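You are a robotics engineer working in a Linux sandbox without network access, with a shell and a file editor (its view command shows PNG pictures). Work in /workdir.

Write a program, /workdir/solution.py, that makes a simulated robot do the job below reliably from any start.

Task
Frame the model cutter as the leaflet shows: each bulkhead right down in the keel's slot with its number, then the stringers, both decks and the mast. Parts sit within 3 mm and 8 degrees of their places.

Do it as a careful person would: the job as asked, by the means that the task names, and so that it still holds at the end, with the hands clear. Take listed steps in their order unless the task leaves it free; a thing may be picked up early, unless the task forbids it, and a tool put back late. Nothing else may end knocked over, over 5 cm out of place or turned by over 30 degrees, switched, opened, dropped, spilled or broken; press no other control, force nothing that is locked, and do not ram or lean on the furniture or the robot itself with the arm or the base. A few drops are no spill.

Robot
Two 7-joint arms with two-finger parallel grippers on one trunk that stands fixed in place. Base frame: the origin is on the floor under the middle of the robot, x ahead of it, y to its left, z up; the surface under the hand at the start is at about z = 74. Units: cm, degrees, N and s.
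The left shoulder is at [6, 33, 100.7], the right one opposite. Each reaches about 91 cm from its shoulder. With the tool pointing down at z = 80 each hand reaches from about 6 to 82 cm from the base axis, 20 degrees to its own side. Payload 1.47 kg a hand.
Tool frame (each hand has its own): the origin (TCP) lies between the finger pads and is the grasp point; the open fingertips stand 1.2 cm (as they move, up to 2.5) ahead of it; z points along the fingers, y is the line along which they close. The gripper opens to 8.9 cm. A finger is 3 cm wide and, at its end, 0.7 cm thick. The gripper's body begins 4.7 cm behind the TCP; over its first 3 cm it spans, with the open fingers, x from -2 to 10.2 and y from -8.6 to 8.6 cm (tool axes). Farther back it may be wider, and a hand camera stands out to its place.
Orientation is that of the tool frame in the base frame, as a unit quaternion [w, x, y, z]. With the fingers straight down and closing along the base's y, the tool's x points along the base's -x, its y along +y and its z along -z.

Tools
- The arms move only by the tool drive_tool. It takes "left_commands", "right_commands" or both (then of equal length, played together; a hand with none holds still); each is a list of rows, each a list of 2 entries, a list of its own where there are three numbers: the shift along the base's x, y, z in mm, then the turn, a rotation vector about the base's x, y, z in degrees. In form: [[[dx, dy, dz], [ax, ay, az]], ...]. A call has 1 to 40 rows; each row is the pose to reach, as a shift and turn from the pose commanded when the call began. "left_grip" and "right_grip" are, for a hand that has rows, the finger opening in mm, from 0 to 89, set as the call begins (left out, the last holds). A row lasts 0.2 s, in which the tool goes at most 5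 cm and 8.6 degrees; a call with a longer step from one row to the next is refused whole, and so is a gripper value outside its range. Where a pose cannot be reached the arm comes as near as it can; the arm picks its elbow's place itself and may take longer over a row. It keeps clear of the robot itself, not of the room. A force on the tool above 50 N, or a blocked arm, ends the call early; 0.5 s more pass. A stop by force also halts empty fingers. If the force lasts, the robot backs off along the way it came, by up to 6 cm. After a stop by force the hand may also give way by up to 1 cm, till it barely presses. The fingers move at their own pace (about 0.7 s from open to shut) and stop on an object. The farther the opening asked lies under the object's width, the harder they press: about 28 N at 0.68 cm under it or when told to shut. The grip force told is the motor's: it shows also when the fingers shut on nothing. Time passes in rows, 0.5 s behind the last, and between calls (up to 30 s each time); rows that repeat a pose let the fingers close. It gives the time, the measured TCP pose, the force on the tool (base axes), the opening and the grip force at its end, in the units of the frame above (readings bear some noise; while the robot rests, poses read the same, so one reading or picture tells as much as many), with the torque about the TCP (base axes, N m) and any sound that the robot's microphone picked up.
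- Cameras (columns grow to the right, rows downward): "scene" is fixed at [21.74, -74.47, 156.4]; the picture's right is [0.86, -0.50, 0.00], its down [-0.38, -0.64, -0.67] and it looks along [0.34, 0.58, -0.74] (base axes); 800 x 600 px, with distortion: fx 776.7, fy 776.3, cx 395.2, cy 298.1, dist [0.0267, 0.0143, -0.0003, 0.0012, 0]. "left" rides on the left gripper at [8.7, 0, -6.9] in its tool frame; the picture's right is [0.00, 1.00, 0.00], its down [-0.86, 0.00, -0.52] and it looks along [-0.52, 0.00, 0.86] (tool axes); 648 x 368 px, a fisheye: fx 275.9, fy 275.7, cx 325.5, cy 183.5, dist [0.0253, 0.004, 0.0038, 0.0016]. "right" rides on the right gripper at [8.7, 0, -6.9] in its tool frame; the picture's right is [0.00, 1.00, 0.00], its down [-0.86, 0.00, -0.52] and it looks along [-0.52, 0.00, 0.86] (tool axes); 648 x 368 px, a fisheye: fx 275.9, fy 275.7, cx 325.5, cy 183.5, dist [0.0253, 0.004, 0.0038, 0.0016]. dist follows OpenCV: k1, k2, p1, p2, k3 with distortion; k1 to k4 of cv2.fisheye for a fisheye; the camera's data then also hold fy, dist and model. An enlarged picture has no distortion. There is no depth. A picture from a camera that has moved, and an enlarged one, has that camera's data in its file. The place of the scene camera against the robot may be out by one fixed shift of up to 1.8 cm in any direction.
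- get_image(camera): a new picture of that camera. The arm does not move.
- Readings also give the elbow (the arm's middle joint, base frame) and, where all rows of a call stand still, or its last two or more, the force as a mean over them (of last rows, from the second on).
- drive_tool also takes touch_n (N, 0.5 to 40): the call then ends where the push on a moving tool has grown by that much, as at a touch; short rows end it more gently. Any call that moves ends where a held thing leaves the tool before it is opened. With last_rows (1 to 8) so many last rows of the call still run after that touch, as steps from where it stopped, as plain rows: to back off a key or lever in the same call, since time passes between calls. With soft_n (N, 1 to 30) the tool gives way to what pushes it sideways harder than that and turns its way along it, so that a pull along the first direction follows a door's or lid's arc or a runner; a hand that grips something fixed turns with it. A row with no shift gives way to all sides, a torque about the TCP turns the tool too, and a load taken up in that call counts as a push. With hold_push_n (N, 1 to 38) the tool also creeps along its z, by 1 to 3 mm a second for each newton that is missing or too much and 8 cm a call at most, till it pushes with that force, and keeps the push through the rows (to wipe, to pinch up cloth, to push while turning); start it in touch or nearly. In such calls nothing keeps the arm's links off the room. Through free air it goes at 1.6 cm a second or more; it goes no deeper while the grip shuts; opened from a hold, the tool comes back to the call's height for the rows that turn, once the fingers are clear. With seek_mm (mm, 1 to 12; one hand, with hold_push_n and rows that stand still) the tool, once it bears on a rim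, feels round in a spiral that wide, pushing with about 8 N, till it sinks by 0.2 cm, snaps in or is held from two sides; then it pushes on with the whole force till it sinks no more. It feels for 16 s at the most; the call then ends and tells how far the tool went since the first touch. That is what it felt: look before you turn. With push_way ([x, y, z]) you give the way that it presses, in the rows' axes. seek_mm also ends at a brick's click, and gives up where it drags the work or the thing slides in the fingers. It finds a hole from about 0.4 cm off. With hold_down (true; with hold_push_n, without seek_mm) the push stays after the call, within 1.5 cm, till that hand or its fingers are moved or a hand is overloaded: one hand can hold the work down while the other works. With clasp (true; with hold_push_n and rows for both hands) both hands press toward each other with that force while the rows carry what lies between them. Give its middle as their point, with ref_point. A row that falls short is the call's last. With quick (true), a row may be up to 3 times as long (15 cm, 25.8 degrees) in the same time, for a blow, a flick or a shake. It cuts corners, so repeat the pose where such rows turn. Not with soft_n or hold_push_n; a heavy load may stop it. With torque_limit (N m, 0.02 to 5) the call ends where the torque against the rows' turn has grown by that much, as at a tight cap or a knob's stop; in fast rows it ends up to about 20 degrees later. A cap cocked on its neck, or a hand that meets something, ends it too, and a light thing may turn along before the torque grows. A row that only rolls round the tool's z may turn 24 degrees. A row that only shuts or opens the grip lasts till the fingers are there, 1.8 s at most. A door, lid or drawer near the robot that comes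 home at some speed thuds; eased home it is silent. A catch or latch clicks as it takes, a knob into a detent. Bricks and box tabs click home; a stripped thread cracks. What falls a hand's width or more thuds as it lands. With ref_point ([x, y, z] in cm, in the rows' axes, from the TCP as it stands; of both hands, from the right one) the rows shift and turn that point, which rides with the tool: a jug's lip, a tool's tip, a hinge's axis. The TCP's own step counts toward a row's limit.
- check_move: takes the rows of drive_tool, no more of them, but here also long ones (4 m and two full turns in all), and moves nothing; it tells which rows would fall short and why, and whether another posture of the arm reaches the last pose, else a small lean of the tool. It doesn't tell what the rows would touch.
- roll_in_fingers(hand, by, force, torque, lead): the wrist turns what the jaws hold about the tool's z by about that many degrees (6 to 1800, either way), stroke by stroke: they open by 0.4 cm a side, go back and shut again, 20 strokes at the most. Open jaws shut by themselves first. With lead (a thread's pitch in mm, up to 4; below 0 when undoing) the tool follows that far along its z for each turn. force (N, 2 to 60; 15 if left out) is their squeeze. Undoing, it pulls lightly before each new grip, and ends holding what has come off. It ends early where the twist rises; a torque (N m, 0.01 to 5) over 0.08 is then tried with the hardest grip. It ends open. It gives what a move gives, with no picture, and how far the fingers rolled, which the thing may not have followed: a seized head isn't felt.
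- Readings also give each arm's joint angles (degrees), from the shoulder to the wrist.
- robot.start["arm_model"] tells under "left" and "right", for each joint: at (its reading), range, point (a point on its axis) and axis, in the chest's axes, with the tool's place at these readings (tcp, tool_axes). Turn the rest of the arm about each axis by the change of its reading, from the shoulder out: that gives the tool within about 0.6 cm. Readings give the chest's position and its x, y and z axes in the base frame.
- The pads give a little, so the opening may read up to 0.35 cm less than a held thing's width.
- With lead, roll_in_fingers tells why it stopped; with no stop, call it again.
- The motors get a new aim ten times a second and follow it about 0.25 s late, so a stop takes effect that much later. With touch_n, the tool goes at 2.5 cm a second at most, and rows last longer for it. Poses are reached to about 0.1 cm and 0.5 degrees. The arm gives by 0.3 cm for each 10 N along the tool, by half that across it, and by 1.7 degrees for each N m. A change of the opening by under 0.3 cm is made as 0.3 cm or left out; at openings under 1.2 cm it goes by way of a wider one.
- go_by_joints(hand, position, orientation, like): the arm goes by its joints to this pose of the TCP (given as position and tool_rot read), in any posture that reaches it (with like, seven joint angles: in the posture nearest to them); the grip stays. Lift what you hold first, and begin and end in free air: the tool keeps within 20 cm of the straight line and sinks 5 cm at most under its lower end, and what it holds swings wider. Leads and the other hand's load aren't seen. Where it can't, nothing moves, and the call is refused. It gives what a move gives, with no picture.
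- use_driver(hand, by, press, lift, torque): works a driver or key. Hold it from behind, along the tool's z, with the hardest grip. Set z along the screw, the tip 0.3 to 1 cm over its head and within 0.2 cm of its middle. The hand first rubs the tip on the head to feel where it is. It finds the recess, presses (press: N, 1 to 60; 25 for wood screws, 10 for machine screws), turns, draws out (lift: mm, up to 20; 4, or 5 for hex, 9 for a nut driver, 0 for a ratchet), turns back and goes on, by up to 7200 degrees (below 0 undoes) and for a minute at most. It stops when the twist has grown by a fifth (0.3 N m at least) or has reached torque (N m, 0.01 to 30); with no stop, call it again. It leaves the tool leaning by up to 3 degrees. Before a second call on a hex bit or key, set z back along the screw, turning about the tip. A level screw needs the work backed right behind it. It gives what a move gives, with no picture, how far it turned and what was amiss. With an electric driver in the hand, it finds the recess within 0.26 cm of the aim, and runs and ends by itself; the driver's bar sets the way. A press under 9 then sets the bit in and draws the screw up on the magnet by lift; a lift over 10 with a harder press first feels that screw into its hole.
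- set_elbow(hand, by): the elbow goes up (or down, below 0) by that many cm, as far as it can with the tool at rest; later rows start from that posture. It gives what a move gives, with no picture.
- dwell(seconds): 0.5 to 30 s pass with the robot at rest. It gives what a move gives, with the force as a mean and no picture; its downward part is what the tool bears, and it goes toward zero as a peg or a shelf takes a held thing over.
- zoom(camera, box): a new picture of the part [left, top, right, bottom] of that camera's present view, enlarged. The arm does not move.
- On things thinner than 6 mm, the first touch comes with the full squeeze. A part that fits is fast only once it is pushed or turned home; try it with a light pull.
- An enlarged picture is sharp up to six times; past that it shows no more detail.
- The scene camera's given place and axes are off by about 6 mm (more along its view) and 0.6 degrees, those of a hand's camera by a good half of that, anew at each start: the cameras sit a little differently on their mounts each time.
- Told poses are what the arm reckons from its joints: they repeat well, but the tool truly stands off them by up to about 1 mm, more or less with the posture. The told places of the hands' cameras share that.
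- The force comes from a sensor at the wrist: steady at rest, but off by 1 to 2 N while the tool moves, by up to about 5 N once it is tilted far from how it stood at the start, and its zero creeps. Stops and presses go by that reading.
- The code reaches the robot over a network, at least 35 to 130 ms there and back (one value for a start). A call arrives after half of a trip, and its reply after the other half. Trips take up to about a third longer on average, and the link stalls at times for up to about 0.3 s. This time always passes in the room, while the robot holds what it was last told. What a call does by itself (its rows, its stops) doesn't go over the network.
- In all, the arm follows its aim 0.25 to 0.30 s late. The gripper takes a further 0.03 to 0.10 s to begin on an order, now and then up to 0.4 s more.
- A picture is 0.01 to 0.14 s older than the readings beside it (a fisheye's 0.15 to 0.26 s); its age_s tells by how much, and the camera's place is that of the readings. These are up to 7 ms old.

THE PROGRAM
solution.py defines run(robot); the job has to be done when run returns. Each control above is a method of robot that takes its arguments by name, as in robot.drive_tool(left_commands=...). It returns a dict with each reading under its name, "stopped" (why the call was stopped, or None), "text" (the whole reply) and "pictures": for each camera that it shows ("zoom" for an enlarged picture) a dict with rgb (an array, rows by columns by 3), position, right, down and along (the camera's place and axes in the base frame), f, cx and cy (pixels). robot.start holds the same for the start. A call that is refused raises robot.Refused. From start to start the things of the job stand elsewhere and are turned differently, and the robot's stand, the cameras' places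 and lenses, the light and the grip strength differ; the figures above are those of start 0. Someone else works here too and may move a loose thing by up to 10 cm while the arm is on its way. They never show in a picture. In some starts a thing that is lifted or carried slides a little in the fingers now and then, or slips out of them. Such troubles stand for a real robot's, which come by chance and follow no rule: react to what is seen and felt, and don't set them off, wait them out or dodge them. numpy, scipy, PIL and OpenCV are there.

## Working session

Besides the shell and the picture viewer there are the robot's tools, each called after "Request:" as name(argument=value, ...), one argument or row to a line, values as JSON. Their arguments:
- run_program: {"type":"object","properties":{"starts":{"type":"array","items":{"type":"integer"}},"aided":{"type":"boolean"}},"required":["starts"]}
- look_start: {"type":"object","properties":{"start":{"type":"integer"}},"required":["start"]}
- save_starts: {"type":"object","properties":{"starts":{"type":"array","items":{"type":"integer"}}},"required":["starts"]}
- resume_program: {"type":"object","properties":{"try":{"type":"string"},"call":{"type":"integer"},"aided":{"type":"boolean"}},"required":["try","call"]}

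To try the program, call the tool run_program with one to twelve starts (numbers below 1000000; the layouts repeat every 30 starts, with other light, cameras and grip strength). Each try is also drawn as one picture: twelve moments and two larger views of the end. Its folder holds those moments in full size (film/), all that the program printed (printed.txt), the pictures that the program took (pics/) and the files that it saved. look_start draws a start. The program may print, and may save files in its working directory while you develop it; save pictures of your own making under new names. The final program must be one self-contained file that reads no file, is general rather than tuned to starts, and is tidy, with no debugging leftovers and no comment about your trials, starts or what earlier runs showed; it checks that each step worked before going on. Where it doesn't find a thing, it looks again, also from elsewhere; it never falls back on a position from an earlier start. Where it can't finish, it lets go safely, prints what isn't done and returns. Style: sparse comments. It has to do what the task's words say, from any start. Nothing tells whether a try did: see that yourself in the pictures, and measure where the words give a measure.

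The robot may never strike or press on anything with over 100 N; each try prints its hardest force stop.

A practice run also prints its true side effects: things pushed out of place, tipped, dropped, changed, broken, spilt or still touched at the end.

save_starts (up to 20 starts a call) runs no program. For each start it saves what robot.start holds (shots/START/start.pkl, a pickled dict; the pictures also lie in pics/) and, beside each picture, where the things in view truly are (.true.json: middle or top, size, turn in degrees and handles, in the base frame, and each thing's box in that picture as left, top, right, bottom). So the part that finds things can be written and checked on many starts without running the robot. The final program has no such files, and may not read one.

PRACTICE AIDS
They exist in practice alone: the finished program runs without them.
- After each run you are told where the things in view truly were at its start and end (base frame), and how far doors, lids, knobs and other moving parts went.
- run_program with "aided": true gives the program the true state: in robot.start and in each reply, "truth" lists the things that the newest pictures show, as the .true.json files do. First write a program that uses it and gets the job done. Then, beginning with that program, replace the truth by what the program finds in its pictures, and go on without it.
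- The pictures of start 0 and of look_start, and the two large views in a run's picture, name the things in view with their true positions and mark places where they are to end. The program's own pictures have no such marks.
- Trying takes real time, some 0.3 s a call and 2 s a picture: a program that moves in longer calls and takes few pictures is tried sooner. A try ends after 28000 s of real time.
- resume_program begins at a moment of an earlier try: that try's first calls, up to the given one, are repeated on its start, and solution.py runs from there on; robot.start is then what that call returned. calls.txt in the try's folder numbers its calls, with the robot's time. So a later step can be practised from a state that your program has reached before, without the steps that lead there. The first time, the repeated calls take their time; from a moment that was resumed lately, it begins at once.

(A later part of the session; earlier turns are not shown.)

```bash
cd /workdir && cat src/c_view.py src/d_arm.py
```

```text
# ---------------------------------------------------------------- pictures and model fitting

def sample(image, uv):
    uv = np.asarray(uv, np.float32)
    count = uv.size // 2
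    padded = np.zeros((-(-max(count, 1) // 1024) * 1024, 2), np.float32)
    padded[:count] = uv.reshape(-1, 2)
    values = cv2.remap(image, padded.reshape(-1, 1024, 2), None, cv2.INTER_LINEAR)
    return values.reshape(len(padded), -1)[:count].reshape(uv.shape[:-1] + image.shape[2:])


def pixels(lens, local):
    """Projects points given in the camera's frame."""
    if lens.get("model") == "fisheye":
        radius = np.hypot(local[..., 0], local[..., 1]) + 1e-9
        angle = np.arctan2(radius, local[..., 2])
        scale = angle * (1 + sum(k * angle ** (2 * n + 2) for n, k in enumerate(lens["dist"]))) / radius
    else:
        scale = 1 / np.maximum(local[..., 2], 1e-3)
    return np.stack([lens["cx"] + lens["f"] * local[..., 0] * scale,
                     lens["cy"] + lens.get("fy", lens["f"]) * local[..., 1] * scale], -1)


def camera_frame(picture):
    return frame_of(picture["position"], [picture["right"], picture["down"], picture["along"]])


class View:
    """One picture of a hand camera. `mount` is the camera's true pose in its told frame."""

    def __init__(self, picture, told, mount, screen):
        self.picture, self.told, self.mount, self.screen = picture, told, mount, screen
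        self.rgb = picture["rgb"].astype(np.float32)
        smooth = cv2.GaussianBlur(self.rgb, (0, 0), 0.8)
        self.du = cv2.Scharr(smooth, cv2.CV_32F, 1, 0, scale=1 / 32)
        self.dv = cv2.Scharr(smooth, cv2.CV_32F, 0, 1, scale=1 / 32)
        self.grain = max(0.35, float(np.median(np.linalg.norm(self.du[::3, ::3], axis=2))))

    @property
    def pose(self):
        return self.told @ self.mount

    def project(self, points):
        return pixels(self.picture, apply(inverse(self.pose), points))

    def covers(self, uv, margin=5):
        rows, columns = self.rgb.shape[:2]
        inside = np.all((uv > margin) & (uv < (columns - 1 - margin, rows - 1 - margin)), -1)
        if self.picture.get("model") == "fisheye":
            inside &= np.hypot(uv[..., 0] - self.picture["cx"], uv[..., 1] - self.picture["cy"]) < 0.46 * columns
        return inside

    def shows(self, points, others=None):
        shown = self.covers(self.project(points))
        for screen in (self.screen, others):
            if screen is not None:
                shown[shown] = ~screen.hides(points[shown], self.pose[:3, 3])
        return shown

    def trace(self, shape, pose, others=None):
        """The shape's edges that show here: their rows, pixels and normals in the picture."""
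        edges = shape.seen(apply(inverse(pose), self.pose[:3, 3]))
        edges = edges[self.shows(apply(pose, lifted(edges)), others)]
        uv = self.project(apply(pose, edges[:, 0]))
        along = unit(self.project(apply(pose, edges[:, 0] + 0.01 * edges[:, 1])) - uv)
        return edges, uv, along[:, ::-1] * (1, -1)

    def strength(self, uv, normal):
        """Contrast across an edge of this direction, in units of the picture's grain."""
        du, dv = sample(self.du, uv), sample(self.dv, uv)
        nu, nv = normal[..., :1].astype(np.float32), normal[..., 1:].astype(np.float32)
        across = np.linalg.norm(du * nu + dv * nv, axis=-1)
        along = np.linalg.norm(dv * nu - du * nv, axis=-1)
        return np.maximum(across - along, 0) / self.grain

    def snap(self, uv, normal, reach):
        """How far along its normal each point is from an edge of the picture, and how clear that edge is."""
        steps = np.arange(-reach - 0.5, reach + 1, 0.5)
        profile = self.strength(uv[:, None] + steps[:, None] * normal[:, None], normal[:, None])
        before, here, after = profile[:, :-2], profile[:, 1:-1], profile[:, 2:]
        clear = here ** 2 / (here ** 2 + 16) * ((here >= before) & (here > after) & (here > 2))
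        rank = clear * (here + 1e-3) ** 0.25 * np.exp(-(steps[1:-1] / reach) ** 2)
        best = (np.arange(len(uv)), rank.argmax(1))
        fraction = 0.5 * (after - before)[best] / (2 * here - before - after + 1e-6)[best]
        return steps[1:-1][best[1]] + 0.5 * np.clip(fraction, -1, 1), clear[best]


def solve(residuals, x, prior, scale):
    """Robust Gauss-Newton; residuals(x) gives the misses in pixels and their weights."""
    for _ in range(5):
        miss, weight = residuals(x)
        slope = np.stack([(residuals(x + 1e-4 * e)[0] - miss) / 1e-4 for e in np.eye(len(x))], 1)
        weight = weight / (1 + (miss / scale) ** 2) ** 2 * 0.1
        normal = slope.T @ (slope * weight[:, None]) + np.diag(prior ** -2.0)
        x = x - np.linalg.solve(normal, slope.T @ (weight * miss) + x * prior ** -2.0)
    return x


def pairs(view, shape, pose, others, reach):
    edges, uv, normal = view.trace(shape, pose, others)
    offset, weight = view.snap(uv, normal, reach)
    return edges[:, 0], normal, (uv * normal).sum(1) + offset, weight


def fit(views, shape, pose, freedom, others=None, reaches=(6, 3, 2)):
    """Moves the pose onto the pictures' edges; `freedom` is the spread allowed in each of its six ways."""
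    freedom = np.asarray(freedom, float)
    ways = np.eye(6)[freedom > 0]
    x = np.zeros(len(ways))
    for reach in reaches:
        found = [pairs(view, shape, pose @ twist(x @ ways), others, reach) for view in views]

        def residuals(x):
            moved = pose @ twist(x @ ways)
            return (np.concatenate([(view.project(apply(moved, points)) * normal).sum(1) - target
                                    for view, (points, normal, target, _) in zip(views, found)]),
                    np.concatenate([weight for *_, weight in found]))

        x = solve(residuals, x, freedom[freedom > 0], reach / 2)
    return pose @ twist(x @ ways)


def support(views, shape, pose, others=None, within=1.0):
    """The share of the shape's edges that the pictures bear out, and how many were looked for."""
    hits = []
    for view in views:
        _, uv, normal = view.trace(shape, pose, others)
        offset, weight = view.snap(uv, normal, 2)
        hits.append((np.abs(offset) < within) & (weight > 0.3))
    hits = np.concatenate(hits)
    return hits.sum() / max(len(hits), 30), len(hits)


def hand_eye(found, shape, pose):
    """The camera's mount and the shape's level pose that explain its fitted poses, and the mean miss in cm."""
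    seen = [view.trace(shape, fitted)[0][::10, 0] for view, fitted in found]

    def misses(x):
        return np.concatenate([apply(view.told @ twist(x[:6]) @ inverse(view.pose) @ fitted, points)
                               - apply(pose @ flat(x[6], x[7], 0, x[8]), points)
                               for (view, fitted), points in zip(found, seen)])

    x = least_squares(lambda x: np.r_[misses(x).ravel(), 0.3 * x[:6]], np.zeros(9)).x
    return twist(x[:6]), pose @ flat(x[6], x[7], 0, x[8]), np.linalg.norm(misses(x), axis=1).mean()


def nearby(view, shape, pose, moves, others=None, count=3):
    """The poses, among these moves of the given one, whose edges lie best on the picture's."""
    edges, uv, normal = view.trace(shape, pose, others)
    if len(edges) < 10:
        return [pose]
    some = slice(None, None, 1 + len(edges) // 250)
    points, normal = edges[some, 0], normal[some]
    poses = pose @ np.array([twist(move) for move in moves])
    uv = view.project(points @ poses[:, :3, :3].transpose(0, 2, 1) + poses[:, None, :3, 3])
    strength = np.max([view.strength(uv + side * normal, normal) for side in (-1.5, 0, 1.5)], 0)
    score = (strength / (strength + 6)).mean(1)
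    best = []
    while len(best) < count and score.max() > 0:
        best.append(score.argmax())
        score[np.linalg.norm(uv - uv[best[-1]], axis=2).mean(1) < 4] = 0
    return [poses[k] for k in best] or [pose]


def match(view, shape, pose, moves, freedom, others=None, count=3):
    """The best fit that begins at one of these moves of the pose: its support and the pose."""
    poses = [fit([view], shape, guess, freedom, others) for guess in nearby(view, shape, pose, moves, others, count)]
    return max(((support([view], shape, pose, others)[0], pose) for pose in poses), key=first_item)


def settle(view, shape, pose, moves, freedom, others=None):
    """Like `match`, but it leaves the given pose only for a clearly better one."""
    still = match(view, shape, pose, np.zeros((1, 6)), freedom, others)
    moved = match(view, shape, pose, moves, freedom, others, 4)
    return moved if moved[0] > still[0] + 0.06 else still


def lattice(*ways):
    """All moves made of one value for each of the six ways."""
    return np.array(list(itertools.product(*[np.atleast_1d(way) for way in ways])), float)


def spread(limit, step):
    return np.arange(-round(limit / step), round(limit / step) + 1) * step


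def edge_maps(image):
    """How clearly an edge runs through each cell, for normals 15 degrees apart."""
    dx, dy = (cv2.Scharr(image, cv2.CV_32F, *way, scale=1 / 32) for way in ((0, 1), (1, 0)))
    xx, xy, yy = (dx * dx).sum(2), (dx * dy).sum(2), (dy * dy).sum(2)
    maps = []
    for angle in np.radians(np.arange(0, 180, 15)):
        c, s = float(np.cos(angle)), float(np.sin(angle))
        across = np.abs(xx * c * c + 2 * xy * c * s + yy * s * s)
        strength = np.maximum(np.sqrt(across) - 1.5 * np.sqrt(np.abs(xx + yy - across)), 0)
        clear = cv2.dilate(strength / (strength + 8), np.ones((2, 2), np.uint8))
        maps.append(clear - 0.5 * cv2.blur(clear, (15, 15)))
    return maps * 2


def redness(rgb):
    """High for mahogany; low for the mat, the table and the pale wood."""
    r, g, b = np.moveaxis(np.log(rgb + 6), -1, 0)
    return r - 1.6 * g + 0.6 * b


def mahogany_maps(image, cell):
    """How clearly mahogany ends in each cell, for outward normals 15 degrees apart."""
    red = cv2.GaussianBlur(redness(image), (0, 0), 0.7)
    maps = []
    for angle in np.radians(np.arange(0, 360, 15)):
        inside, outside = (cv2.warpAffine(red, np.c_[np.eye(2), offset / cell * vec(np.sin(angle), np.cos(angle))],
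                                          red.shape[::-1]) for offset in (0.4, -0.9))
        maps.append(np.tanh((inside - outside) / 0.15))
    return maps


def sweep(view, shape, rest, region, others=None, count=5):
    """Likely poses of a shape that lies as `rest`, anywhere in the region and turned any way."""
    lying = Shape().add(shape, rest)
    edges = lying.edges[(lying.edges[:, 2:, 2].max(1) > 0.99) & ~lying.hides(lifted(lying.edges), 1000 * Z)]
    normals = np.cross(edges[:, 1], Z)
    normals *= np.where((normals * edges[:, 2:].sum(1)).sum(1) < 0, -1, 1)[:, None]
    chosen = np.random.default_rng(0).permutation(len(edges))
    if shape.mahogany:
        chosen = chosen[~lying.hides((edges[:, 0] + normals)[chosen] * (1, 1, 0), 1000 * Z)]
    points, normals = edges[chosen[:120], 0], normals[chosen[:120]]
    radius = np.linalg.norm(points[:, :2], axis=1).max()
    cell = np.clip(radius / 40, 0.17, 0.4)
    rim = int(radius / cell) + 2
    xs, ys = (np.arange(low - rim * cell, high + rim * cell, cell) for low, high in region)
    bands, maps = np.round(points[:, 2] / 0.8), {}
    for band in set(bands):
        ground = np.stack(np.broadcast_arrays(xs[:, None], ys[None], np.median(points[bands == band, 2])), -1)
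        image = cv2.GaussianBlur(sample(view.rgb, view.project(ground)), (0, 0), 0.5)
        coarse = ground[1::3, 1::3]
        free = view.shows(coarse.reshape(-1, 3), others).reshape(coarse.shape[:2]).astype(np.float32)
        free = cv2.resize(cv2.erode(free, np.ones((3, 3), np.uint8)), image.shape[1::-1])
        maps[band] = [layer * free for layer in (mahogany_maps(image, cell) if shape.mahogany else edge_maps(image))]
    size = len(xs) - 2 * rim, len(ys) - 2 * rim
    peaks = []
    for yaw in np.arange(0, 360, np.degrees(2 * cell / radius)):
        corners = np.round(apply(turn(Z, yaw), points)[:, :2] / cell).astype(int) + rim
        bins = np.round((np.degrees(np.arctan2(normals[:, 1], normals[:, 0])) + yaw) / 15).astype(int) % 24
        score = np.zeros(size, np.float32)
        for (i, j), band, k in zip(corners, bands, bins):
            score += maps[band][k][i:i + size[0], j:j + size[1]]
        for _ in range(3):
            i, j = np.unravel_index(score.argmax(), size)
            peaks.append((score[i, j] / len(points), xs[i + rim], ys[j + rim], yaw))
            score[max(i - rim, 0):i + rim, max(j - rim, 0):j + rim] = 0
    best = []
    for score, x, y, yaw in sorted(peaks, reverse=True):
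        if len(best) < count and all(np.hypot(x - a, y - b) > radius or abs(wrap(yaw - c)) > 20 for _, a, b, c in best):
            best.append((score, x, y, yaw))
    return [(score, flat(x, y, 0, yaw) @ rest) for score, x, y, yaw in best]


# ---------------------------------------------------------------- the arms

class Trouble(Exception):
    """A step has not worked."""


class Chain:
    """An arm's joints. The third stays at zero, which keeps the elbow up."""

    def __init__(self, model, chest):
        self.rest = np.array(model["at"])
        self.limits = np.array(model["range"])
        self.points = apply(chest, model["point"])
        self.axes = unit(np.array(model["axis"]) @ chest[:3, :3].T)
        self.tool = chest @ frame_of(model["tcp"], model["tool_axes"])

    def forward(self, angles):
        pose, points, axes = np.eye(4), [], []
        for point, axis, change in zip(self.points, self.axes, angles - self.rest):
            points.append(apply(pose, point))
            axes.append(pose[:3, :3] @ axis)
            step = turn(axis, change)
            step[:3, 3] = point - step[:3, :3] @ point
            pose = pose @ step
        return pose @ self.tool, np.array(points), np.array(axes)

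    def posture(self, goal):
        """Joint angles for this pose of the tool, or None where the arm would be near a limit."""
        shoulder = self.points[0]
        wrist = goal[:3, 3] - 24.7 * goal[:3, 2] - shoulder
        if np.linalg.norm(wrist) > 73:
            return None
        angles = vec(-np.sign(shoulder[1]) * heading(wrist), 10, 0, 100, 0, 70, 0)
        free = [0, 1, 3, 4, 5, 6]
        for step in range(40):
            pose, points, axes = self.forward(angles)
            error = np.r_[goal[:3, 3] - pose[:3, 3], 20 * np.radians(rotvec(goal @ inverse(pose)))]
            if step == 0:
                angles[6] += np.degrees(error[3:] @ axes[6] / 20)
                continue
            if np.abs(error).max() < 0.02:
                angles[6] = wrap(angles[6])
                room = np.minimum(angles - self.limits[:, 0], self.limits[:, 1] - angles)
                return angles if room.min() > 8 and angles[3] > 32 else None
            slope = np.hstack([np.cross(axes, pose[:3, 3] - points), 20 * axes]).T[:, free]
            change = np.degrees(np.linalg.solve(slope.T @ slope + 0.5 * np.eye(6), slope.T @ error))
            angles[free] += change * min(1, 20 / np.abs(change).max())
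        return None


def downward(yaw, lean=0.0):
    """Fingers down; a lean above zero swings them away from the camera's side."""
    return turn(Z, yaw) @ turn(Y, 180 - lean)


def tip_length(opening):
    return 2.5 - 1.3 * (opening / 8.9) ** 2.5


def hand_boxes(opening):
    """The hand as boxes in the tool frame: rows of lower and upper corners."""
    tip, inner = tip_length(opening), opening / 2
    boxes = [((-2, -inner - 4.4, -7.7), (10.2, inner + 4.4, -4.7)), ((-4.5, -6.5, -30), (12, 6.5, -7.7))]
    for width, back, front in ((0.72, tip - 0.7, tip), (1.3, tip - 3.2, tip - 0.6), (3.0, tip - 5, tip - 3.2),
                               (4.4, -4.7, tip - 5)):
        boxes += [((-1.55, inner, back), (1.55, inner + width, front)),
                  ((-1.55, -inner - width, back), (1.55, -inner, front))]
    return np.array(boxes)


class Arm:
    def __init__(self, robot, side, readings):
        self.robot, self.side, self.readings = robot, side, readings
        chest = frame_of(readings["chest position"], readings["chest axes"])
        self.chain = Chain(readings["arm_model"][side], chest)
        self.mount = np.eye(4)
        self.aim = self.pose
        self.lens = readings["pictures"][side]
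        self.eye = inverse(self.pose) @ camera_frame(self.lens)
        self.calibrated = False

    @property
    def pose(self):
        w, x, y, z = self.readings[self.side + "_tool_rot"]
        return frame_of(self.readings[self.side + "_position"], Rotation.from_quat([x, y, z, w]).as_matrix().T)

    @property
    def angles(self):
        return np.array(self.readings[self.side + "_joint angles"])

    @property
    def opening(self):
        return self.readings[self.side + "_gripper_width"]

    @property
    def force(self):
        return np.array(self.readings[self.side + "_ft_force"])

    @property
    def holding(self):
        return self.opening > 0.15

    def call(self, control, **arguments):
        try:
            reply = getattr(self.robot, control)(**arguments)
        except self.robot.Refused as refusal:
            raise Trouble(f"the robot refused a move: {refusal}") from refusal
        self.readings.update(reply)
        return reply

    def drive(self, rows, goal, opening=None, **options):
        """Plays rows of six numbers and tells why they stopped, if they did."""
        options[self.side + "_commands"] = [[(10 * row[:3]).tolist(), row[3:].tolist()] for row in rows]
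        if opening is not None:
            options[self.side + "_grip"] = float(np.clip(10 * opening, 0, 89))
        stopped = self.call("drive_tool", **options)["stopped"]
        distance, angle = gap(self.pose, goal)
        self.aim = self.pose if stopped or distance > 0.3 or angle > 1.5 else goal
        return stopped

    def move(self, goal, pace=2.5, settle=2, **options):
        """Goes straight to the pose, by `pace` cm a row."""
        while True:
            start = self.aim
            change = np.r_[goal[:3, 3] - start[:3, 3], rotvec(goal @ inverse(start))]
            count = int(np.ceil(max(np.linalg.norm(change[:3]) / pace, np.linalg.norm(change[3:]) / 7, 1)))
            rows = [change * k / count for k in range(1, count + 1)]
            if count + settle <= 40:
                return self.drive(rows + [change] * settle, goal, **options)
            stopped = self.drive(rows[:30], shift(*rows[29][:3]) @ turned(start, turn(rows[29][3:])), **options)
            if stopped:
                return stopped

    def grip(self, opening):
        return self.drive([np.zeros(6)] * 2, self.aim, opening)

    def swing(self, goal, angles):
        """Goes to the pose by the joints, through free air."""
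        x, y, z, w = Rotation.from_matrix(goal[:3, :3]).as_quat().tolist()
        stopped = self.call("go_by_joints", hand=self.side, position=goal[:3, 3].tolist(), orientation=[w, x, y, z],
                            like=angles.tolist())["stopped"]
        self.aim = self.pose if stopped or gap(self.pose, goal)[0] > 0.3 else goal
        return stopped

    def facing(self, point, distance, attitude):
        """The pose of the tool, turned as `attitude`, that has the point in the middle of the picture."""
        return shift(*(point - attitude[:3, :3] @ apply(self.eye, distance * Z))) @ turned(np.eye(4), attitude)

    def look(self, points=None):
        """A picture, enlarged to these points if there are any."""
        if points is None:
            picture = self.call("get_image", camera=self.side)["pictures"][self.side]
        else:
            uv = pixels(self.lens, apply(inverse(self.pose @ self.eye @ self.mount), points))
            rows, columns = self.lens["rgb"].shape[:2]
            half = np.clip(np.ptp(uv, axis=0).max() / 2 + 12, 60, 150)
            middle = np.clip((uv.min(0) + uv.max(0)) / 2, half, (columns - half, rows - half))
            box = np.r_[middle - half, middle + half].astype(int).tolist()
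            picture = self.call("zoom", camera=self.side, box=box)["pictures"]["zoom"]
        fingers = Shape()
        for low, high in hand_boxes(self.opening)[2:]:
            fingers.block(rectangle(low[0] - 0.1, high[0] + 0.1, low[1] - 0.06, high[1] + 0.06), low[2], high[2] + 0.1)
        told = camera_frame(picture)
        told[:3, 3] += self.pose[:3, 3] - (told @ inverse(self.eye))[:3, 3]
        return View(picture, told, self.mount, Shape().add(fingers, self.pose))
```

```bash
cd /workdir && cat src/e_things.py src/f_bench.py
```

```text
# ---------------------------------------------------------------- things and how they can be held

class Thing:
    """`offset` is its pose on its holder (an arm, the rack or the keel), or in the base frame if it has none."""

    def __init__(self, name, shape):
        self.name, self.shape = name, shape
        self.holder = self.offset = None

    @property
    def pose(self):
        return self.offset if self.holder is None else self.holder.pose @ self.offset

    def put(self, pose, holder=None):
        self.holder, self.offset = holder, pose if holder is None else inverse(holder.pose) @ pose


class Part(Thing):
    """`places` are its poses on the keel, all as good. On its way in it can catch between the two `mouth` heights."""

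    def __init__(self, name, shape, places, mouth, grips):
        super().__init__(name, shape)
        self.places, self.mouth, self.grips = places, mouth, grips
        self.gripped = None


Grip = collections.namedtuple("Grip", "cost tool width")


def grips_at(tips, yaws, width, cost=0.0):
    """Grips whose fingers end no lower than this point of the part."""
    return [Grip(cost + abs(lean) / 10, shift(*tips) @ shift(z=1.3 * abs(np.sin(np.radians(lean))))
                 @ downward(yaw, lean) @ shift(z=-tip_length(width)), width)
            for yaw in yaws for lean in (0, 12, -12, 24, -24)]


def bulkhead(number):
    grips = grips_at((0, 0, -1.9), (0, 180), 0.5)
    if BULKHEADS[number][0] > 8:
        grips += grips_at((2.6, 0, -1.9), (0, 180), 0.5, 1.5) + grips_at((-2.6, 0, -1.9), (0, 180), 0.5, 1.5)
    places = [flat(slot_of(number), 0, DECK_LEVEL, yaw) for yaw in (90, -90)]
    return Part(f"bulkhead {number}", bulkhead_shape(number), places, (2.0, BULKHEADS[number][1] - 2.2), grips)


def stringer(name):
    grips = [grip for x in (2, -2, 6, -6) for grip in grips_at((x, 0, 0.2), (0, 180), 0.8, abs(x) / 4)]
    places = [flat(0, y, DECK_LEVEL - 0.7, yaw) for y in (2.8, -2.8) for yaw in (0, 180)]
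    return Part(name, stringer_shape(), places, (0.5, 0.7), grips)


def deck(name, half_outline, house, middle):
    grips = grips_at((house, 0, 0.5), (0, 180), 2.8) + grips_at((house, 0, 0.5), (90, -90), 3.7, 0.5)
    return Part(name, deck_shape(half_outline, house), [shift(middle, 0, DECK_LEVEL)], (0.5, 0.6), grips)


def mast():
    yaws = range(0, 360, 45)
    places = [flat(-2, 0, 7.0, yaw) for yaw in yaws]
    return Part("mast", mast_shape(), places, (1.5, 1.6), grips_at((0, 0, 9.3), yaws, 0.8))


def together(things, frame=np.eye(4), edges=False):
    """The things as one shape, in this frame."""
    shape = Shape()
    for thing in things:
        shape.add(thing.shape, inverse(frame) @ thing.pose, edges)
    return shape


def level(pose, z=TABLE):
    return flat(pose[0, 3], pose[1, 3], z, heading(pose[:3, 0]))


def clearance(boxes, pose, points):
    """How far the nearest of the points is from boxes that are given in the frame `pose`."""
    local = apply(inverse(pose), points)
    local = local[np.all((local > boxes[:, 0].min(0) - 3) & (local < boxes[:, 1].max(0) + 3), 1), None]
    return np.maximum(boxes[:, 0] - local, local - boxes[:, 1]).max(2).min(initial=3)


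def box_corners(boxes):
    return np.array([corner for box in boxes for corner in itertools.product(*box.T)])


# ---------------------------------------------------------------- the bench: moving about and finding things

AREA = ((18, 88), (-58, 32))
SPOTS = [(52, -14), (40, -14), (54, -40), (40, -38), (70, -40), (52, 14), (40, 12), (68, 14), (64, -14)]
CRUISE = TABLE + 17
SOCKET = shift(19, 4.8, 0.8)


class Bench:
    def __init__(self, robot):
        readings = dict(robot.start)
        self.right, self.left = self.arms = [Arm(robot, side, readings) for side in ("right", "left")]
        self.keel, self.rack = Thing("keel", keel_shape()), Thing("rack", rack_shape())
        self.bulkheads = [bulkhead(number) for number in BULKHEADS]
        self.stringers = [stringer("first stringer"), stringer("second stringer")]
        self.decks = [deck("fore deck", [(-3.7, 0.8), (-1.1, 2.5), (3.7, 3.8)], 1.75, -14.9),
                      deck("aft deck", [(-3.5, 4.4), (1.3, 3.4), (3.5, 2.6)], -1.55, 14.7)]
        self.mast = mast()
        self.parts = self.bulkheads + self.stringers + self.decks + [self.mast]

    def known(self, *but):
        return [thing for thing in [self.keel, self.rack] + self.parts if thing.offset is not None and thing not in but]

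    def on(self, holder):
        return [part for part in self.parts if part.holder is holder]

    def obstacles(self, *but):
        standing = [thing for thing in self.known(*but) if thing.holder not in self.arms]
        return together(standing, edges=True).edges[:, 0]

    def outline(self, arm):
        """The hand and its load as boxes in the tool frame."""
        loads = [apply(part.offset, part.shape.corners()) for part in self.on(arm)]
        return np.concatenate([hand_boxes(arm.opening)] + [[(load.min(0), load.max(0))] for load in loads])

    def overreach(self, points):
        """How far the points go into the room behind the keel, where the leaflets stand."""
        if self.keel.offset is None:
            return -np.inf
        return np.max(points[:, 0] - self.keel.pose[0, 3] - 12 - 0.45 * (points[:, 2] - TABLE))

    def gate(self, arm, pose, higher, nearer):
        """A pose in free air over this one, and the posture there."""
        corners = box_corners(self.outline(arm))
        pose = shift(z=max(CRUISE + higher - apply(pose, corners)[:, 2].min(), 0)) @ pose
        pose = shift(-max(self.overreach(apply(pose, corners)) + nearer, 0)) @ pose
        inward = unit((arm.chain.points[0] - pose[:3, 3]) * (1, 1, 0))
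        for back in (0, 2, 4, 7, 10):
            angles = arm.chain.posture(shift(*back * inward) @ pose)
            if angles is not None:
                return shift(*back * inward) @ pose, angles
        return None, None

    def travel(self, arm, goal):
        """Takes the hand and its load to the pose, over everything on the bench."""
        boxes, points = self.outline(arm), self.obstacles()
        corners = box_corners(boxes)
        for higher, nearer in sorted(itertools.product((0, 2, 4, 7, 10, 14), (0.5, 4, 8)), key=sum):
            (start, first), (end, last) = self.gate(arm, arm.aim, higher, nearer), self.gate(arm, goal, higher, nearer)
            if end is None:
                continue
            if start is None or gap(start, arm.aim)[0] < 0.3:
                start, first = arm.aim, arm.angles
            path = [arm.chain.forward(first + share * (last - first))[0] for share in np.linspace(0, 1, 25)]
            if all(clearance(boxes, pose, points) > 1.2 and self.overreach(apply(pose, corners)) < 1.5
                   for pose in path[1:]):
                break
        else:
            raise Trouble("there is no free way for the arm")
        stopped = start is not arm.aim and arm.move(start, settle=0)
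        stopped = stopped or arm.swing(end, last) or arm.move(goal)
        if stopped:
            raise Trouble(f"the {arm.side} arm was stopped on its way: {stopped}")

    def park(self, arm):
        rest = shift(38, np.sign(arm.chain.points[0, 1]) * 44, TABLE + 34) @ downward(180)
        if gap(arm.pose, rest)[0] > 2:
            self.travel(arm, rest)

    def take_turn(self, arm):
        self.park(self.left if arm is self.right else self.right)

    def viewpoint(self, arm, point, distance, yaws, lean=0):
        """Brings the camera to face the point, with the first of these yaws that the arm can take."""
        outward = unit((point - arm.chain.points[0]) * (1, 1, 0))
        points = self.obstacles()
        for tilt, yaw in itertools.product((0, 12, -12, 24, 36), yaws):
            pose = arm.facing(point, distance, turn(np.cross(outward, Z), tilt) @ downward(yaw, lean))
            if arm.chain.posture(pose) is not None and clearance(self.outline(arm), pose, points) > 1.5:
                self.take_turn(arm)
                self.travel(arm, pose)
                return True
        return False

    def nearer_arm(self, point):
        return min(self.arms, key=lambda arm: np.linalg.norm(point - arm.chain.points[0]) - 15 * (arm is self.right))

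    def body(self, thing):
        """The thing with all that stands on it, in its own frame, and the rest of the bench."""
        riders = self.on(thing)
        shape = Shape().add(thing.shape)
        for part in riders:
            shape.add(part.shape, part.offset, edges=thing is self.rack)
        return shape, together(self.known(thing, *riders))

    def spot(self, arm, view, thing):
        """Searches a wide picture for the thing and checks what it finds in an enlarged one."""
        shape, others = self.body(thing)
        corners = thing.shape.corners()
        ends = [corners[side * corners[:, 0] > 0.8 * np.max(side * corners[:, 0])] for side in (-1, 1)]
        loose = (0.5, 0.5, 0.3, 0.5, 0.5, 3)
        found = []
        for score, pose in sweep(view, thing.shape, shift(z=TABLE), AREA, others):
            if score > 0.3:
                pose = nearby(view, shape, pose, lattice(spread(1.2, 0.3), spread(0.9, 0.3), 0, 0, 0, (-2, 0, 2)),
                              others, 1)[0]
                pose = fit([view], shape, pose, loose, others, (4, 2))
                found.append((support([view], shape, pose, others)[0], pose))
        for share, pose in sorted(found, key=first_item, reverse=True)[:2]:
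            whole = min(view.shows(apply(pose, end)).mean() for end in ends) > 0.6
            if share < 0.4 or not whole or others.hides(apply(pose, [corners.mean(0)]), pose[:3, 3] + 1.5 * Z)[0]:
                continue
            small = np.ptp(view.project(apply(pose, corners)), axis=0).max() < 220
            views = [arm.look(apply(pose, corners)) if small else view]
            pose = fit(views, shape, pose, loose, others)
            if support(views, shape, pose, others, 1.2)[0] > (0.5 if thing is self.rack else 0.72):
                thing.put(level(pose))
                return True
        return False

    def hunt(self, things, near=None):
        """Looks for the things from one place over the bench after another."""
        spots = SPOTS if near is None else [near[:2]] + sorted(SPOTS, key=lambda spot: np.hypot(*(spot - near[:2])))
        missing = list(things)
        for (yaws, distance), spot in itertools.product((((180,), 40), ((90, -90), 33)), spots):
            point = vec(*spot, TABLE)
            arm = self.nearer_arm(point)
            if self.viewpoint(arm, point, distance, yaws, -25):
                view = arm.look()
                missing = [thing for thing in missing if not self.spot(arm, view, thing)]
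            if not missing:
                return
        raise Trouble("cannot find the " + " and the ".join(thing.name for thing in missing))

    def calibrate(self, arm):
        """Finds how the camera sits on its hand from pictures of the keel taken all round."""
        for _ in range(3):
            shape, others = self.body(self.keel)
            ends = apply(self.keel.pose, [(-11, 0, 4), (11, 0, 4)])
            point = min(ends, key=lambda end: np.linalg.norm(end - arm.chain.points[0]))
            bearing = heading(point - arm.chain.points[0]) + 180
            found = []
            for yaw in (bearing - 135, bearing - 45, bearing + 45, bearing + 135):
                if not self.viewpoint(arm, point, 27, (yaw, yaw + 20, yaw - 20)):
                    continue
                view = arm.look(point + 10 * np.r_[np.eye(3), -np.eye(3)])
                moves = lattice(spread(1.6, 0.1), spread(1.6, 0.1), (-0.5, 0, 0.5), 0, 0, 0)
                share, pose = match(view, shape, level(self.keel.pose), moves, (1, 1, 1, 1, 1, 2), others)
                if share > 0.6:
                    found.append((view, pose))
            if len(found) >= 3:
                mount, pose, miss = hand_eye(found, shape, level(self.keel.pose))
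                if miss < 0.15:
                    arm.mount[:], arm.calibrated = mount, True
                    self.keel.put(pose)
                    return
            self.hunt([self.keel], self.keel.pose[:3, 3])
        raise Trouble(f"the {arm.side} camera's pictures of the keel do not agree")

    def read_rack(self):
        """Tells by their outlines which bulkhead stands where, and at which end the mast is."""
        stands = [shift(x, y, 0.8) for x in (-11.8, 0, 11.8) for y in (-4.8, 0, 4.8)]
        scores, poses, masts = np.zeros((9, 9)), {}, []
        for column, yaw in enumerate((180, None, 0)):
            point = apply(self.rack.pose @ stands[3 * column + 1], (0 if yaw is None else 2 - yaw / 45, 0, 4))
            arm, across = self.nearer_arm(point), heading(self.rack.pose[:3, 1])
            if not self.viewpoint(arm, point, 28, sorted((across, across + 180), key=lambda yaw: -abs(wrap(yaw)))):
                return False
            view = arm.look(point + 10 * np.r_[np.eye(3), -np.eye(3)])
            rack = Shape().add(self.rack.shape, self.rack.pose, edges=False)
            moves, freedom = lattice(spread(1.5, 0.1), spread(1.2, 0.1), 0, 0, 0, 0), (0.3, 0.3, 0.05, 0.5, 0.5, 2)
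            for k, (j, part) in itertools.product(range(3 * column, 3 * column + 3), enumerate(self.bulkheads)):
                guess = self.rack.pose @ stands[k] @ shift(z=BULKHEADS[j + 1][1])
                scores[k, j], poses[k, j] = match(view, part.shape, guess, moves, freedom, rack, 1)
            if yaw is not None:
                guess = self.rack.pose @ turn(Z, yaw) @ SOCKET
                masts.append(match(view, self.mast.shape, guess, moves, freedom[:5] + (0,), rack) + (yaw,))
        rows, columns = linear_sum_assignment(-scores)
        share, mast, yaw = max(masts, key=first_item)
        if min(scores[rows, columns].min(), share) < 0.55:
            return False
        found = [apply(inverse(self.rack.pose), poses[k, j][:3, 3])[:2] for k, j in zip(rows, columns)]
        self.rack.put(self.rack.pose @ overlay([stand[:2, 3] for stand in stands], found) @ turn(Z, yaw))
        for k, j in zip(rows, columns):
            self.bulkheads[j].put(level(poses[k, j], TABLE + 0.8 + BULKHEADS[j + 1][1]), self.rack)
        self.mast.put(self.rack.pose @ SOCKET, self.rack)
        return True

    def survey(self):
        for arm in self.arms:
            arm.grip(8.9)
        self.hunt([self.keel])
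        self.calibrate(self.right)
        for _ in range(3):
            self.hunt([self.rack])
            if self.read_rack():
                return self.hunt(self.stringers + self.decks)
        raise Trouble("cannot tell the bulkheads apart")
```

```bash
cd /workdir && cat src/g_build.py dev/rec.py dev/e6.py dev/common.py dev/sv.py dev/lg.py
```

```text
# ---------------------------------------------------------------- building

HOVER = 8.0
NUDGES = np.r_[[(0, 0), (0, 0)], circle(0, 0, 0.14, 6), circle(0, 0, 0.28, 10)]


class Builder(Bench):
    def reaches(self, arm, pose, opening, points):
        boxes = hand_boxes(opening)
        corners = apply(pose, box_corners(boxes))
        return (corners[:, 2].min() > TABLE + 0.1 and self.overreach(corners) < 0
                and clearance(boxes, pose, points) > 0.1
                and all(arm.chain.posture(shift(z=up) @ pose) is not None for up in (0, HOVER)))

    def plan(self, part):
        """The arm, the grip and the place that suit best."""
        points, middle = self.obstacles(part), self.keel.pose[:3, 3]
        taken = [other.offset for other in self.on(self.keel) if other is not part]
        places = [place for place in part.places if all(gap(place, other)[0] > 1 for other in taken)]
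        ways = []
        for arm, grip, place in itertools.product(self.arms, part.grips, places):
            take, leave = part.pose @ grip.tool, self.keel.pose @ place @ grip.tool
            outward = [pose[:3, 0] @ unit(pose[:3, 3] - middle + 10 * X) for pose in (take, leave)]
            cost = grip.cost + 0.4 * sum(outward) + (arm is not self.nearer_arm(take[:3, 3]))
            ways.append((cost, arm, grip, place, take, leave))
        for _, arm, grip, place, take, leave in sorted(ways, key=first_item):
            if self.reaches(arm, take, grip.width + 1.4, points) and self.reaches(arm, leave, grip.width + 0.6, points):
                return arm, grip, place
        raise Trouble(f"no hand can take the {part.name} to its place")

    def locate(self, arm, part):
        """Corrects the pose of a part that should be under the hand; tells whether it is there."""
        view = arm.look(apply(part.pose, part.shape.corners() * 1.2))
        others = together(self.known(part))
        moves = lattice(spread(1, 0.1), spread(1, 0.1), 0, 0, 0, (-3, 0, 3))
        share, pose = match(view, part.shape, part.pose, moves, (0.5, 0.5, 0.03, 0.3, 0.3, 2), others)
        note('locate', part.name, share, show(inverse(part.pose) @ pose))
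        LOG[-1].update(part=pose, name=part.name)
        if share > 0.65:
            part.put(pose, part.holder)
        return share > 0.65

    def pick(self, part, arm, grip):
        if not arm.calibrated:
            self.calibrate(arm)
        self.take_turn(arm)
        self.travel(arm, shift(z=HOVER) @ part.pose @ grip.tool)
        arm.grip(8.9)
        if not self.locate(arm, part):
            raise Trouble(f"the {part.name} is not where it was")
        goal = part.pose @ grip.tool
        stopped = (arm.move(shift(z=3) @ goal, settle=0, opening=grip.width + 1.4, touch_n=5)
                   or arm.move(goal, pace=0.3, touch_n=4) or arm.grip(0))
        note('grip', stopped, arm.opening, show(inverse(goal) @ arm.pose), arm.force)
        if stopped or not max(0.15, grip.width - 0.35) < arm.opening < grip.width + 0.2:
            arm.grip(grip.width + 1.4)
            arm.move(shift(z=HOVER) @ goal)
            raise Trouble(f"the {part.name} was not gripped")
        error = inverse(arm.pose) @ goal
        part.holder, part.offset = arm, shift(error[0, 3], 0, error[2, 3]) @ inverse(grip.tool)
        part.gripped = part.offset
        stopped = arm.move(shift(z=HOVER) @ goal, pace=0.7, settle=0)
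        if stopped:
            raise Trouble(f"the {part.name} was not lifted: {stopped}")

    def sight(self, arm, part, place):
        """Finds the keel and the held part in one picture."""
        around = apply(self.keel.pose @ place, 5 * np.r_[np.eye(3), -np.eye(3)])
        view = arm.look(np.r_[apply(part.pose, part.shape.corners()), around])
        if not arm.holding:
            raise Trouble(f"the {part.name} has slipped out")
        held, down = Shape().add(part.shape, part.gripped), -arm.pose[2, :3]
        tool = nearby(view, held, arm.pose, lattice(0, spread(0.2, 0.02), 0, 0, 0, 0), count=1)[0]
        slides = [np.r_[slide * down + x * X, 0, 0, 0] for slide in np.arange(-0.3, 2, 0.04) for x in spread(0.1, 0.05)]
        share, tool = settle(view, held, tool, slides, (0.05, 0.05, 0.2, 0.3, 1, 0.3))
        part.put(tool @ part.gripped, arm)
        note('held', part.name, share, show(inverse(arm.pose) @ tool))
        shape, others = self.body(self.keel)
        moves = lattice(spread(0.6, 0.1), spread(0.6, 0.1), 0, 0, 0, 0)
        share, keel = match(view, shape, level(self.keel.pose), moves, (0.3, 0.3, 0.05, 0.1, 0.1, 1), others)
        note('  keel', share, show(inverse(self.keel.pose) @ keel))
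        LOG[-1].update(keel=keel, part=part.pose, name=part.name)
        if share < 0.65:
            raise Trouble("the keel is not where it was")
        self.keel.put(keel)

    def insert(self, part, arm, place):
        def over(up, nudge=(0, 0)):
            return shift(*nudge, up) @ self.keel.pose @ place @ inverse(part.offset)

        def height():
            return (part.pose - self.keel.pose @ place)[2, 3]

        self.travel(arm, over(HOVER))
        self.sight(arm, part, place)
        if arm.move(over(part.mouth[1] + 1), touch_n=5):
            raise Trouble(f"something is in the way of the {part.name}")
        self.sight(arm, part, place)
        for nudge in NUDGES:
            arm.move(over(min(height() + 0.4, part.mouth[1] + 0.6), nudge + OFF), pace=0.3, settle=1)
            slide = max((part.offset - part.gripped)[2, 3], 0)
            stopped = arm.move(over(-0.6 - slide, nudge + OFF), pace=0.13, settle=0, touch_n=8)
            note('  push', nudge, show(inverse(self.keel.pose @ place) @ part.pose), arm.force, (stopped or '')[:60])
            if height() > part.mouth[0] / 2 or not arm.holding:
                self.sight(arm, part, place)
            if height() < part.mouth[0] / 2:
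                break
        else:
            raise Trouble(f"the {part.name} does not go in")
        arm.grip(arm.opening + 0.7)
        part.put(self.keel.pose @ place, self.keel)
        arm.move(shift(z=HOVER - 2) @ arm.aim, pace=0.7)
        arm.grip(8.9)

    def seated(self, view, part):
        """Whether the picture shows the part in its place."""
        shape, others = self.body(self.keel)
        keel = fit([view], shape, level(self.keel.pose), (0.3, 0.3, 0.05, 0.1, 0.1, 1), others)
        place = keel @ part.offset
        moves = lattice(spread(0.6, 0.05), spread(0.1, 0.05), np.arange(0, 0.8, 0.1), 0, 0, 0)
        share, pose = settle(view, part.shape, place, moves, (0.05, 0.05, 0.05, 0.5, 0.5, 1), together(self.known(part)))
        distance, angle = gap(place, pose)
        note('SEATED', part.name, share, show(inverse(place) @ pose))
        LOG[-1].update(keel=keel, part=pose, name=part.name)
        return share > 0.65 and distance < 0.25 and angle < 4

    def fit_part(self, part):
        arm, grip, place = self.plan(part)
        note('PLAN', part.name, arm.side, grip.cost, round(heading((self.keel.pose @ place @ grip.tool)[:3, 0])))
        self.pick(part, arm, grip)
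        self.insert(part, arm, place)
        if not self.seated(arm.look(apply(part.pose, part.shape.corners() * 1.3)), part):
            raise Trouble(f"the {part.name} is not in its place")


import pickle as _pk, time as _time
LOG=[]
_look=Arm.look
def _rec(self,points=None,tag=None):
    import sys
    v=_look(self,points)
    LOG.append(dict(tag=tag or sys._getframe(1).f_code.co_name,hand=self.side,pic=v.picture,told=v.told,mount=self.mount.copy(),tool=self.pose,opening=self.opening,time=self.readings['time'],truth=self.readings.get('truth')))
    v.index=len(LOG)-1
    return v
Arm.look=_rec
def save(): _pk.dump(LOG,open('log.pkl','wb'))
np.set_printoptions(precision=2,suppress=True,linewidth=200)
def show(T): return np.r_[T[:3,3],rotvec(T)]
NOTES=[]
def note(*a):
    NOTES.append(' '.join(str(round(x,2) if isinstance(x,float) else x) for x in a)); open('notes.txt','a').write(f'[{len(LOG)-1}] '+NOTES[-1]+'\n')
OFF=vec(0,0)
def run(robot):
    b=Builder(robot); t0=_time.process_time()
    try:
        b.survey()
        for t in b.known(*b.bulkheads): note(t.name,show(t.pose))
        for part in b.parts: b.fit_part(part)
        for a in b.arms: b.park(a)
    except Trouble as t:
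        print('TROUBLE',t)
        for a in b.arms: a.look()
        LOG.append(dict(tag='scene',pic=robot.get_image(camera='scene')['pictures']['scene']))
    finally:
        save(); print(len(LOG),'pics',b.right.readings['time'],round(_time.process_time()-t0))
import pickle,sys,os,time,glob
for f in sorted(glob.glob('/workdir/src/[a-z]_*.py')): exec(compile(open(f).read(),f,'exec'))
np.set_printoptions(precision=3,suppress=True,linewidth=170)
def load(run): return pickle.load(open(f'/workdir/runs/{run}/log.pkl','rb'))
def draw(view,shape,pose,others=None,s=1.5,im=None,crop=None):
    if im is None: im=cv2.resize((255*(view.rgb/255)**.7).astype(np.uint8),None,fx=s,fy=s,interpolation=cv2.INTER_CUBIC)
    e,uv,n=view.trace(shape,pose,others); off,w=view.snap(uv,n,2)
    for p,o,ww in zip(uv,off,w):
        c=(0,255,0) if abs(o)<1 and ww>.3 else (255,0,0)
        cv2.circle(im,tuple((((p+.5)*s-.5)*16).astype(int)),12,c,-1,cv2.LINE_AA,4)
    return im
def grid(ims,cols,f='/workdir/dev/m.png',maxw=2000):
    h=max(i.shape[0] for i in ims);w=max(i.shape[1] for i in ims);rows=-(-len(ims)//cols)
    W=np.zeros((h*rows,w*cols,3),np.uint8)
    for k,i in enumerate(ims): W[k//cols*h:k//cols*h+i.shape[0],k%cols*w:k%cols*w+i.shape[1]]=i
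    if W.shape[1]>maxw: W=cv2.resize(W,None,fx=maxw/W.shape[1],fy=maxw/W.shape[1],interpolation=cv2.INTER_AREA)
    cv2.imwrite(f,W[...,::-1])
def ortho(view,frame,ra,rb,s=60):
    ga=np.arange(ra[0],ra[1],1/s); gb=np.arange(rb[1],rb[0],-1/s)
    P=np.stack(np.broadcast_arrays(ga[None],gb[:,None],0.),-1)
    uv=view.project(apply(frame,P)).astype(np.float32)
    return cv2.remap(view.rgb,uv,None,cv2.INTER_CUBIC),view.covers(uv,1)
def ruled(im,ra,rb,s,step=1.):
    im=(255*(np.clip(im,0,255)/255.)**.7).astype(np.uint8); ov=im.copy()
    for x in np.arange(np.ceil(ra[0]),ra[1],step):
        a=int(round((x-ra[0])*s)); cv2.line(ov,(a,0),(a,im.shape[0]),(0,255,255),1)
        for i in (im,ov): cv2.putText(i,f'{x:g}',(a+2,12),0,.4,(255,255,0))
    for y in np.arange(np.ceil(rb[0]),rb[1],step):
        a=int(round((rb[1]-y)*s)); cv2.line(ov,(0,a),(im.shape[1],a),(0,255,255),1)
        for i in (im,ov): cv2.putText(i,f'{y:g}',(2,a-2),0,.4,(255,255,0))
    return cv2.addWeighted(im,.7,ov,.3,0)
def shape_fit(views,poses,build,q,keys,reach=2,rounds=2,verbose=True):
    """Refines the parameters of a shape, the views and poses held fixed."""
    q=dict(q)
    for _ in range(rounds):
        s=build(q); counts=[]
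        orig=Shape._edge
        def rec(self,a,b,f,g,w=1):
            r=orig(self,a,b,f,g,w); counts.append(len(r)); return r
        Shape._edge=rec; s=build(q); Shape._edge=orig
        def again(qq):
            it=iter(counts)
            def fixed(self,a,b,f,g,w=1):
                n=next(it); rows=np.empty((n,4,3)); rows[:,0]=a+(np.arange(n)[:,None]+.5)/n*(b-a); rows[:,1:]=unit(b-a),f,g; return rows
            Shape._edge=fixed; r=build(qq); Shape._edge=orig; return r.edges[:,0]
        P0=s.edges[:,0]; D=np.stack([(again({**q,k:q[k]+1e-3})-P0)/1e-3 for k in keys],-1)
        idx={tuple(r.ravel().round(6)):i for i,r in enumerate(s.edges)}
        F=[]
        for v,T in zip(views,poses):
            e,uv,n=v.trace(s,T); off,w=v.snap(uv,n,reach)
            F.append((np.array([idx[tuple(r.ravel().round(6))] for r in e],int),n,(uv*n).sum(1)+off,w))
        def res(x):
            P=P0+D@x
            return np.concatenate([(v.project(apply(T,P[i]))*n).sum(1)-t for v,T,(i,n,t,w) in zip(views,poses,F)]),np.concatenate([f[3] for f in F])
        x=solve(res,np.zeros(len(keys)),np.full(len(keys),.3),reach/2)
        for k,d in zip(keys,x): q[k]+=d
    if verbose: print({k:round(float(q[k]),3) for k in keys})
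    return q
def calib(views,shape,pose,mount,reaches=(12,8,4,2),prior=None):
    prior=vec(2,2,.01,.01,.01,3, .5,.5,.5,.6,.6,.6) if prior is None else prior
    x=np.zeros(12); m0=mount.copy()
    for reach in reaches:
        mount[:]=m0@twist(x[6:]); F=[pairs(v,shape,pose@twist(x[:6]),None,reach) for v in views]
        def res(x):
            mount[:]=m0@twist(x[6:]); T=pose@twist(x[:6])
            return np.concatenate([(v.project(apply(T,p))*n).sum(1)-t for v,(p,n,t,w) in zip(views,F)]),np.concatenate([f[3] for f in F])
        x=solve(res,x,prior,reach/2)
    mount[:]=m0@twist(x[6:])
    return pose@twist(x[:6])
def show(T): return np.r_[T[:3,3],rotvec(T)]
import json
def truth(s):
    T={}
    for c in ('scene','left','right'):
        for t in json.load(open(f'/workdir/shots/{s%30}/pics/000_{c}.true.json'))['things']: T[(t['name'],tuple(t['centre']))]=t
    return list(T.values())
def fingers_of(e):
    f=Shape()
    for low,high in hand_boxes(e['opening'])[2:]: f.block(rectangle(low[0]-.1,high[0]+.1,low[1]-.06,high[1]+.06),low[2],high[2]+.1)
    return Shape().add(f,e['tool'])
def view_of(e): return View(e['pic'],e.get('told',camera_frame(e['pic'])),e['mount'],fingers_of(e))
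exec(open('/workdir/dev/common.py').read())
L=load(sys.argv[1]); cols=int(sys.argv[2]); ims=[]
shapes={f'bulkhead {n}':bulkhead_shape(n) for n in BULKHEADS}
shapes.update({'first stringer':stringer_shape(),'second stringer':stringer_shape(),'mast':mast_shape(),'keel':keel_shape(),'rack':rack_shape(),
 'fore deck':deck_shape([(-3.7, 0.8), (-1.1, 2.5), (3.7, 3.8)], 1.75),'aft deck':deck_shape([(-3.5, 4.4), (1.3, 3.4), (3.5, 2.6)], -1.55)})
for i in sys.argv[3:]:
    raw=i.endswith('r'); e=L[int(i.rstrip('rk'))]
    im=(255*(e['pic']['rgb']/255)**.7).astype(np.uint8)
    if not raw and 'part' in e: im=draw(view_of(e),shapes[e['name']],e['part'],s=1,im=im)
    if i.endswith('k'): im=draw(view_of(e),shapes['keel'],e['keel'],s=1,im=im)
    cv2.putText(im,i+' '+e['tag'],(5,20),0,.6,(0,255,255),2); ims.append(im)
grid(ims,cols)
import sys,pickle,numpy as np
from PIL import Image
# usage: lg.py run cols tagprefix [scale]
L=pickle.load(open(f'/workdir/runs/{sys.argv[1]}/log.pkl','rb')); cols=int(sys.argv[2])
ims=[Image.fromarray(e['pic']['rgb']) for e in L if any(e['tag'].startswith(t) for t in sys.argv[3].split(','))]
w=max(i.width for i in ims);h=max(i.height for i in ims)
rows=(len(ims)+cols-1)//cols
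W=Image.new('RGB',(w*cols,h*rows))
for k,i in enumerate(ims): W.paste(i,((k%cols)*w,(k//cols)*h))
if W.width>2000: W=W.resize((2000,int(W.height*2000/W.width)),Image.LANCZOS)
W.save('/workdir/dev/m.png')
```

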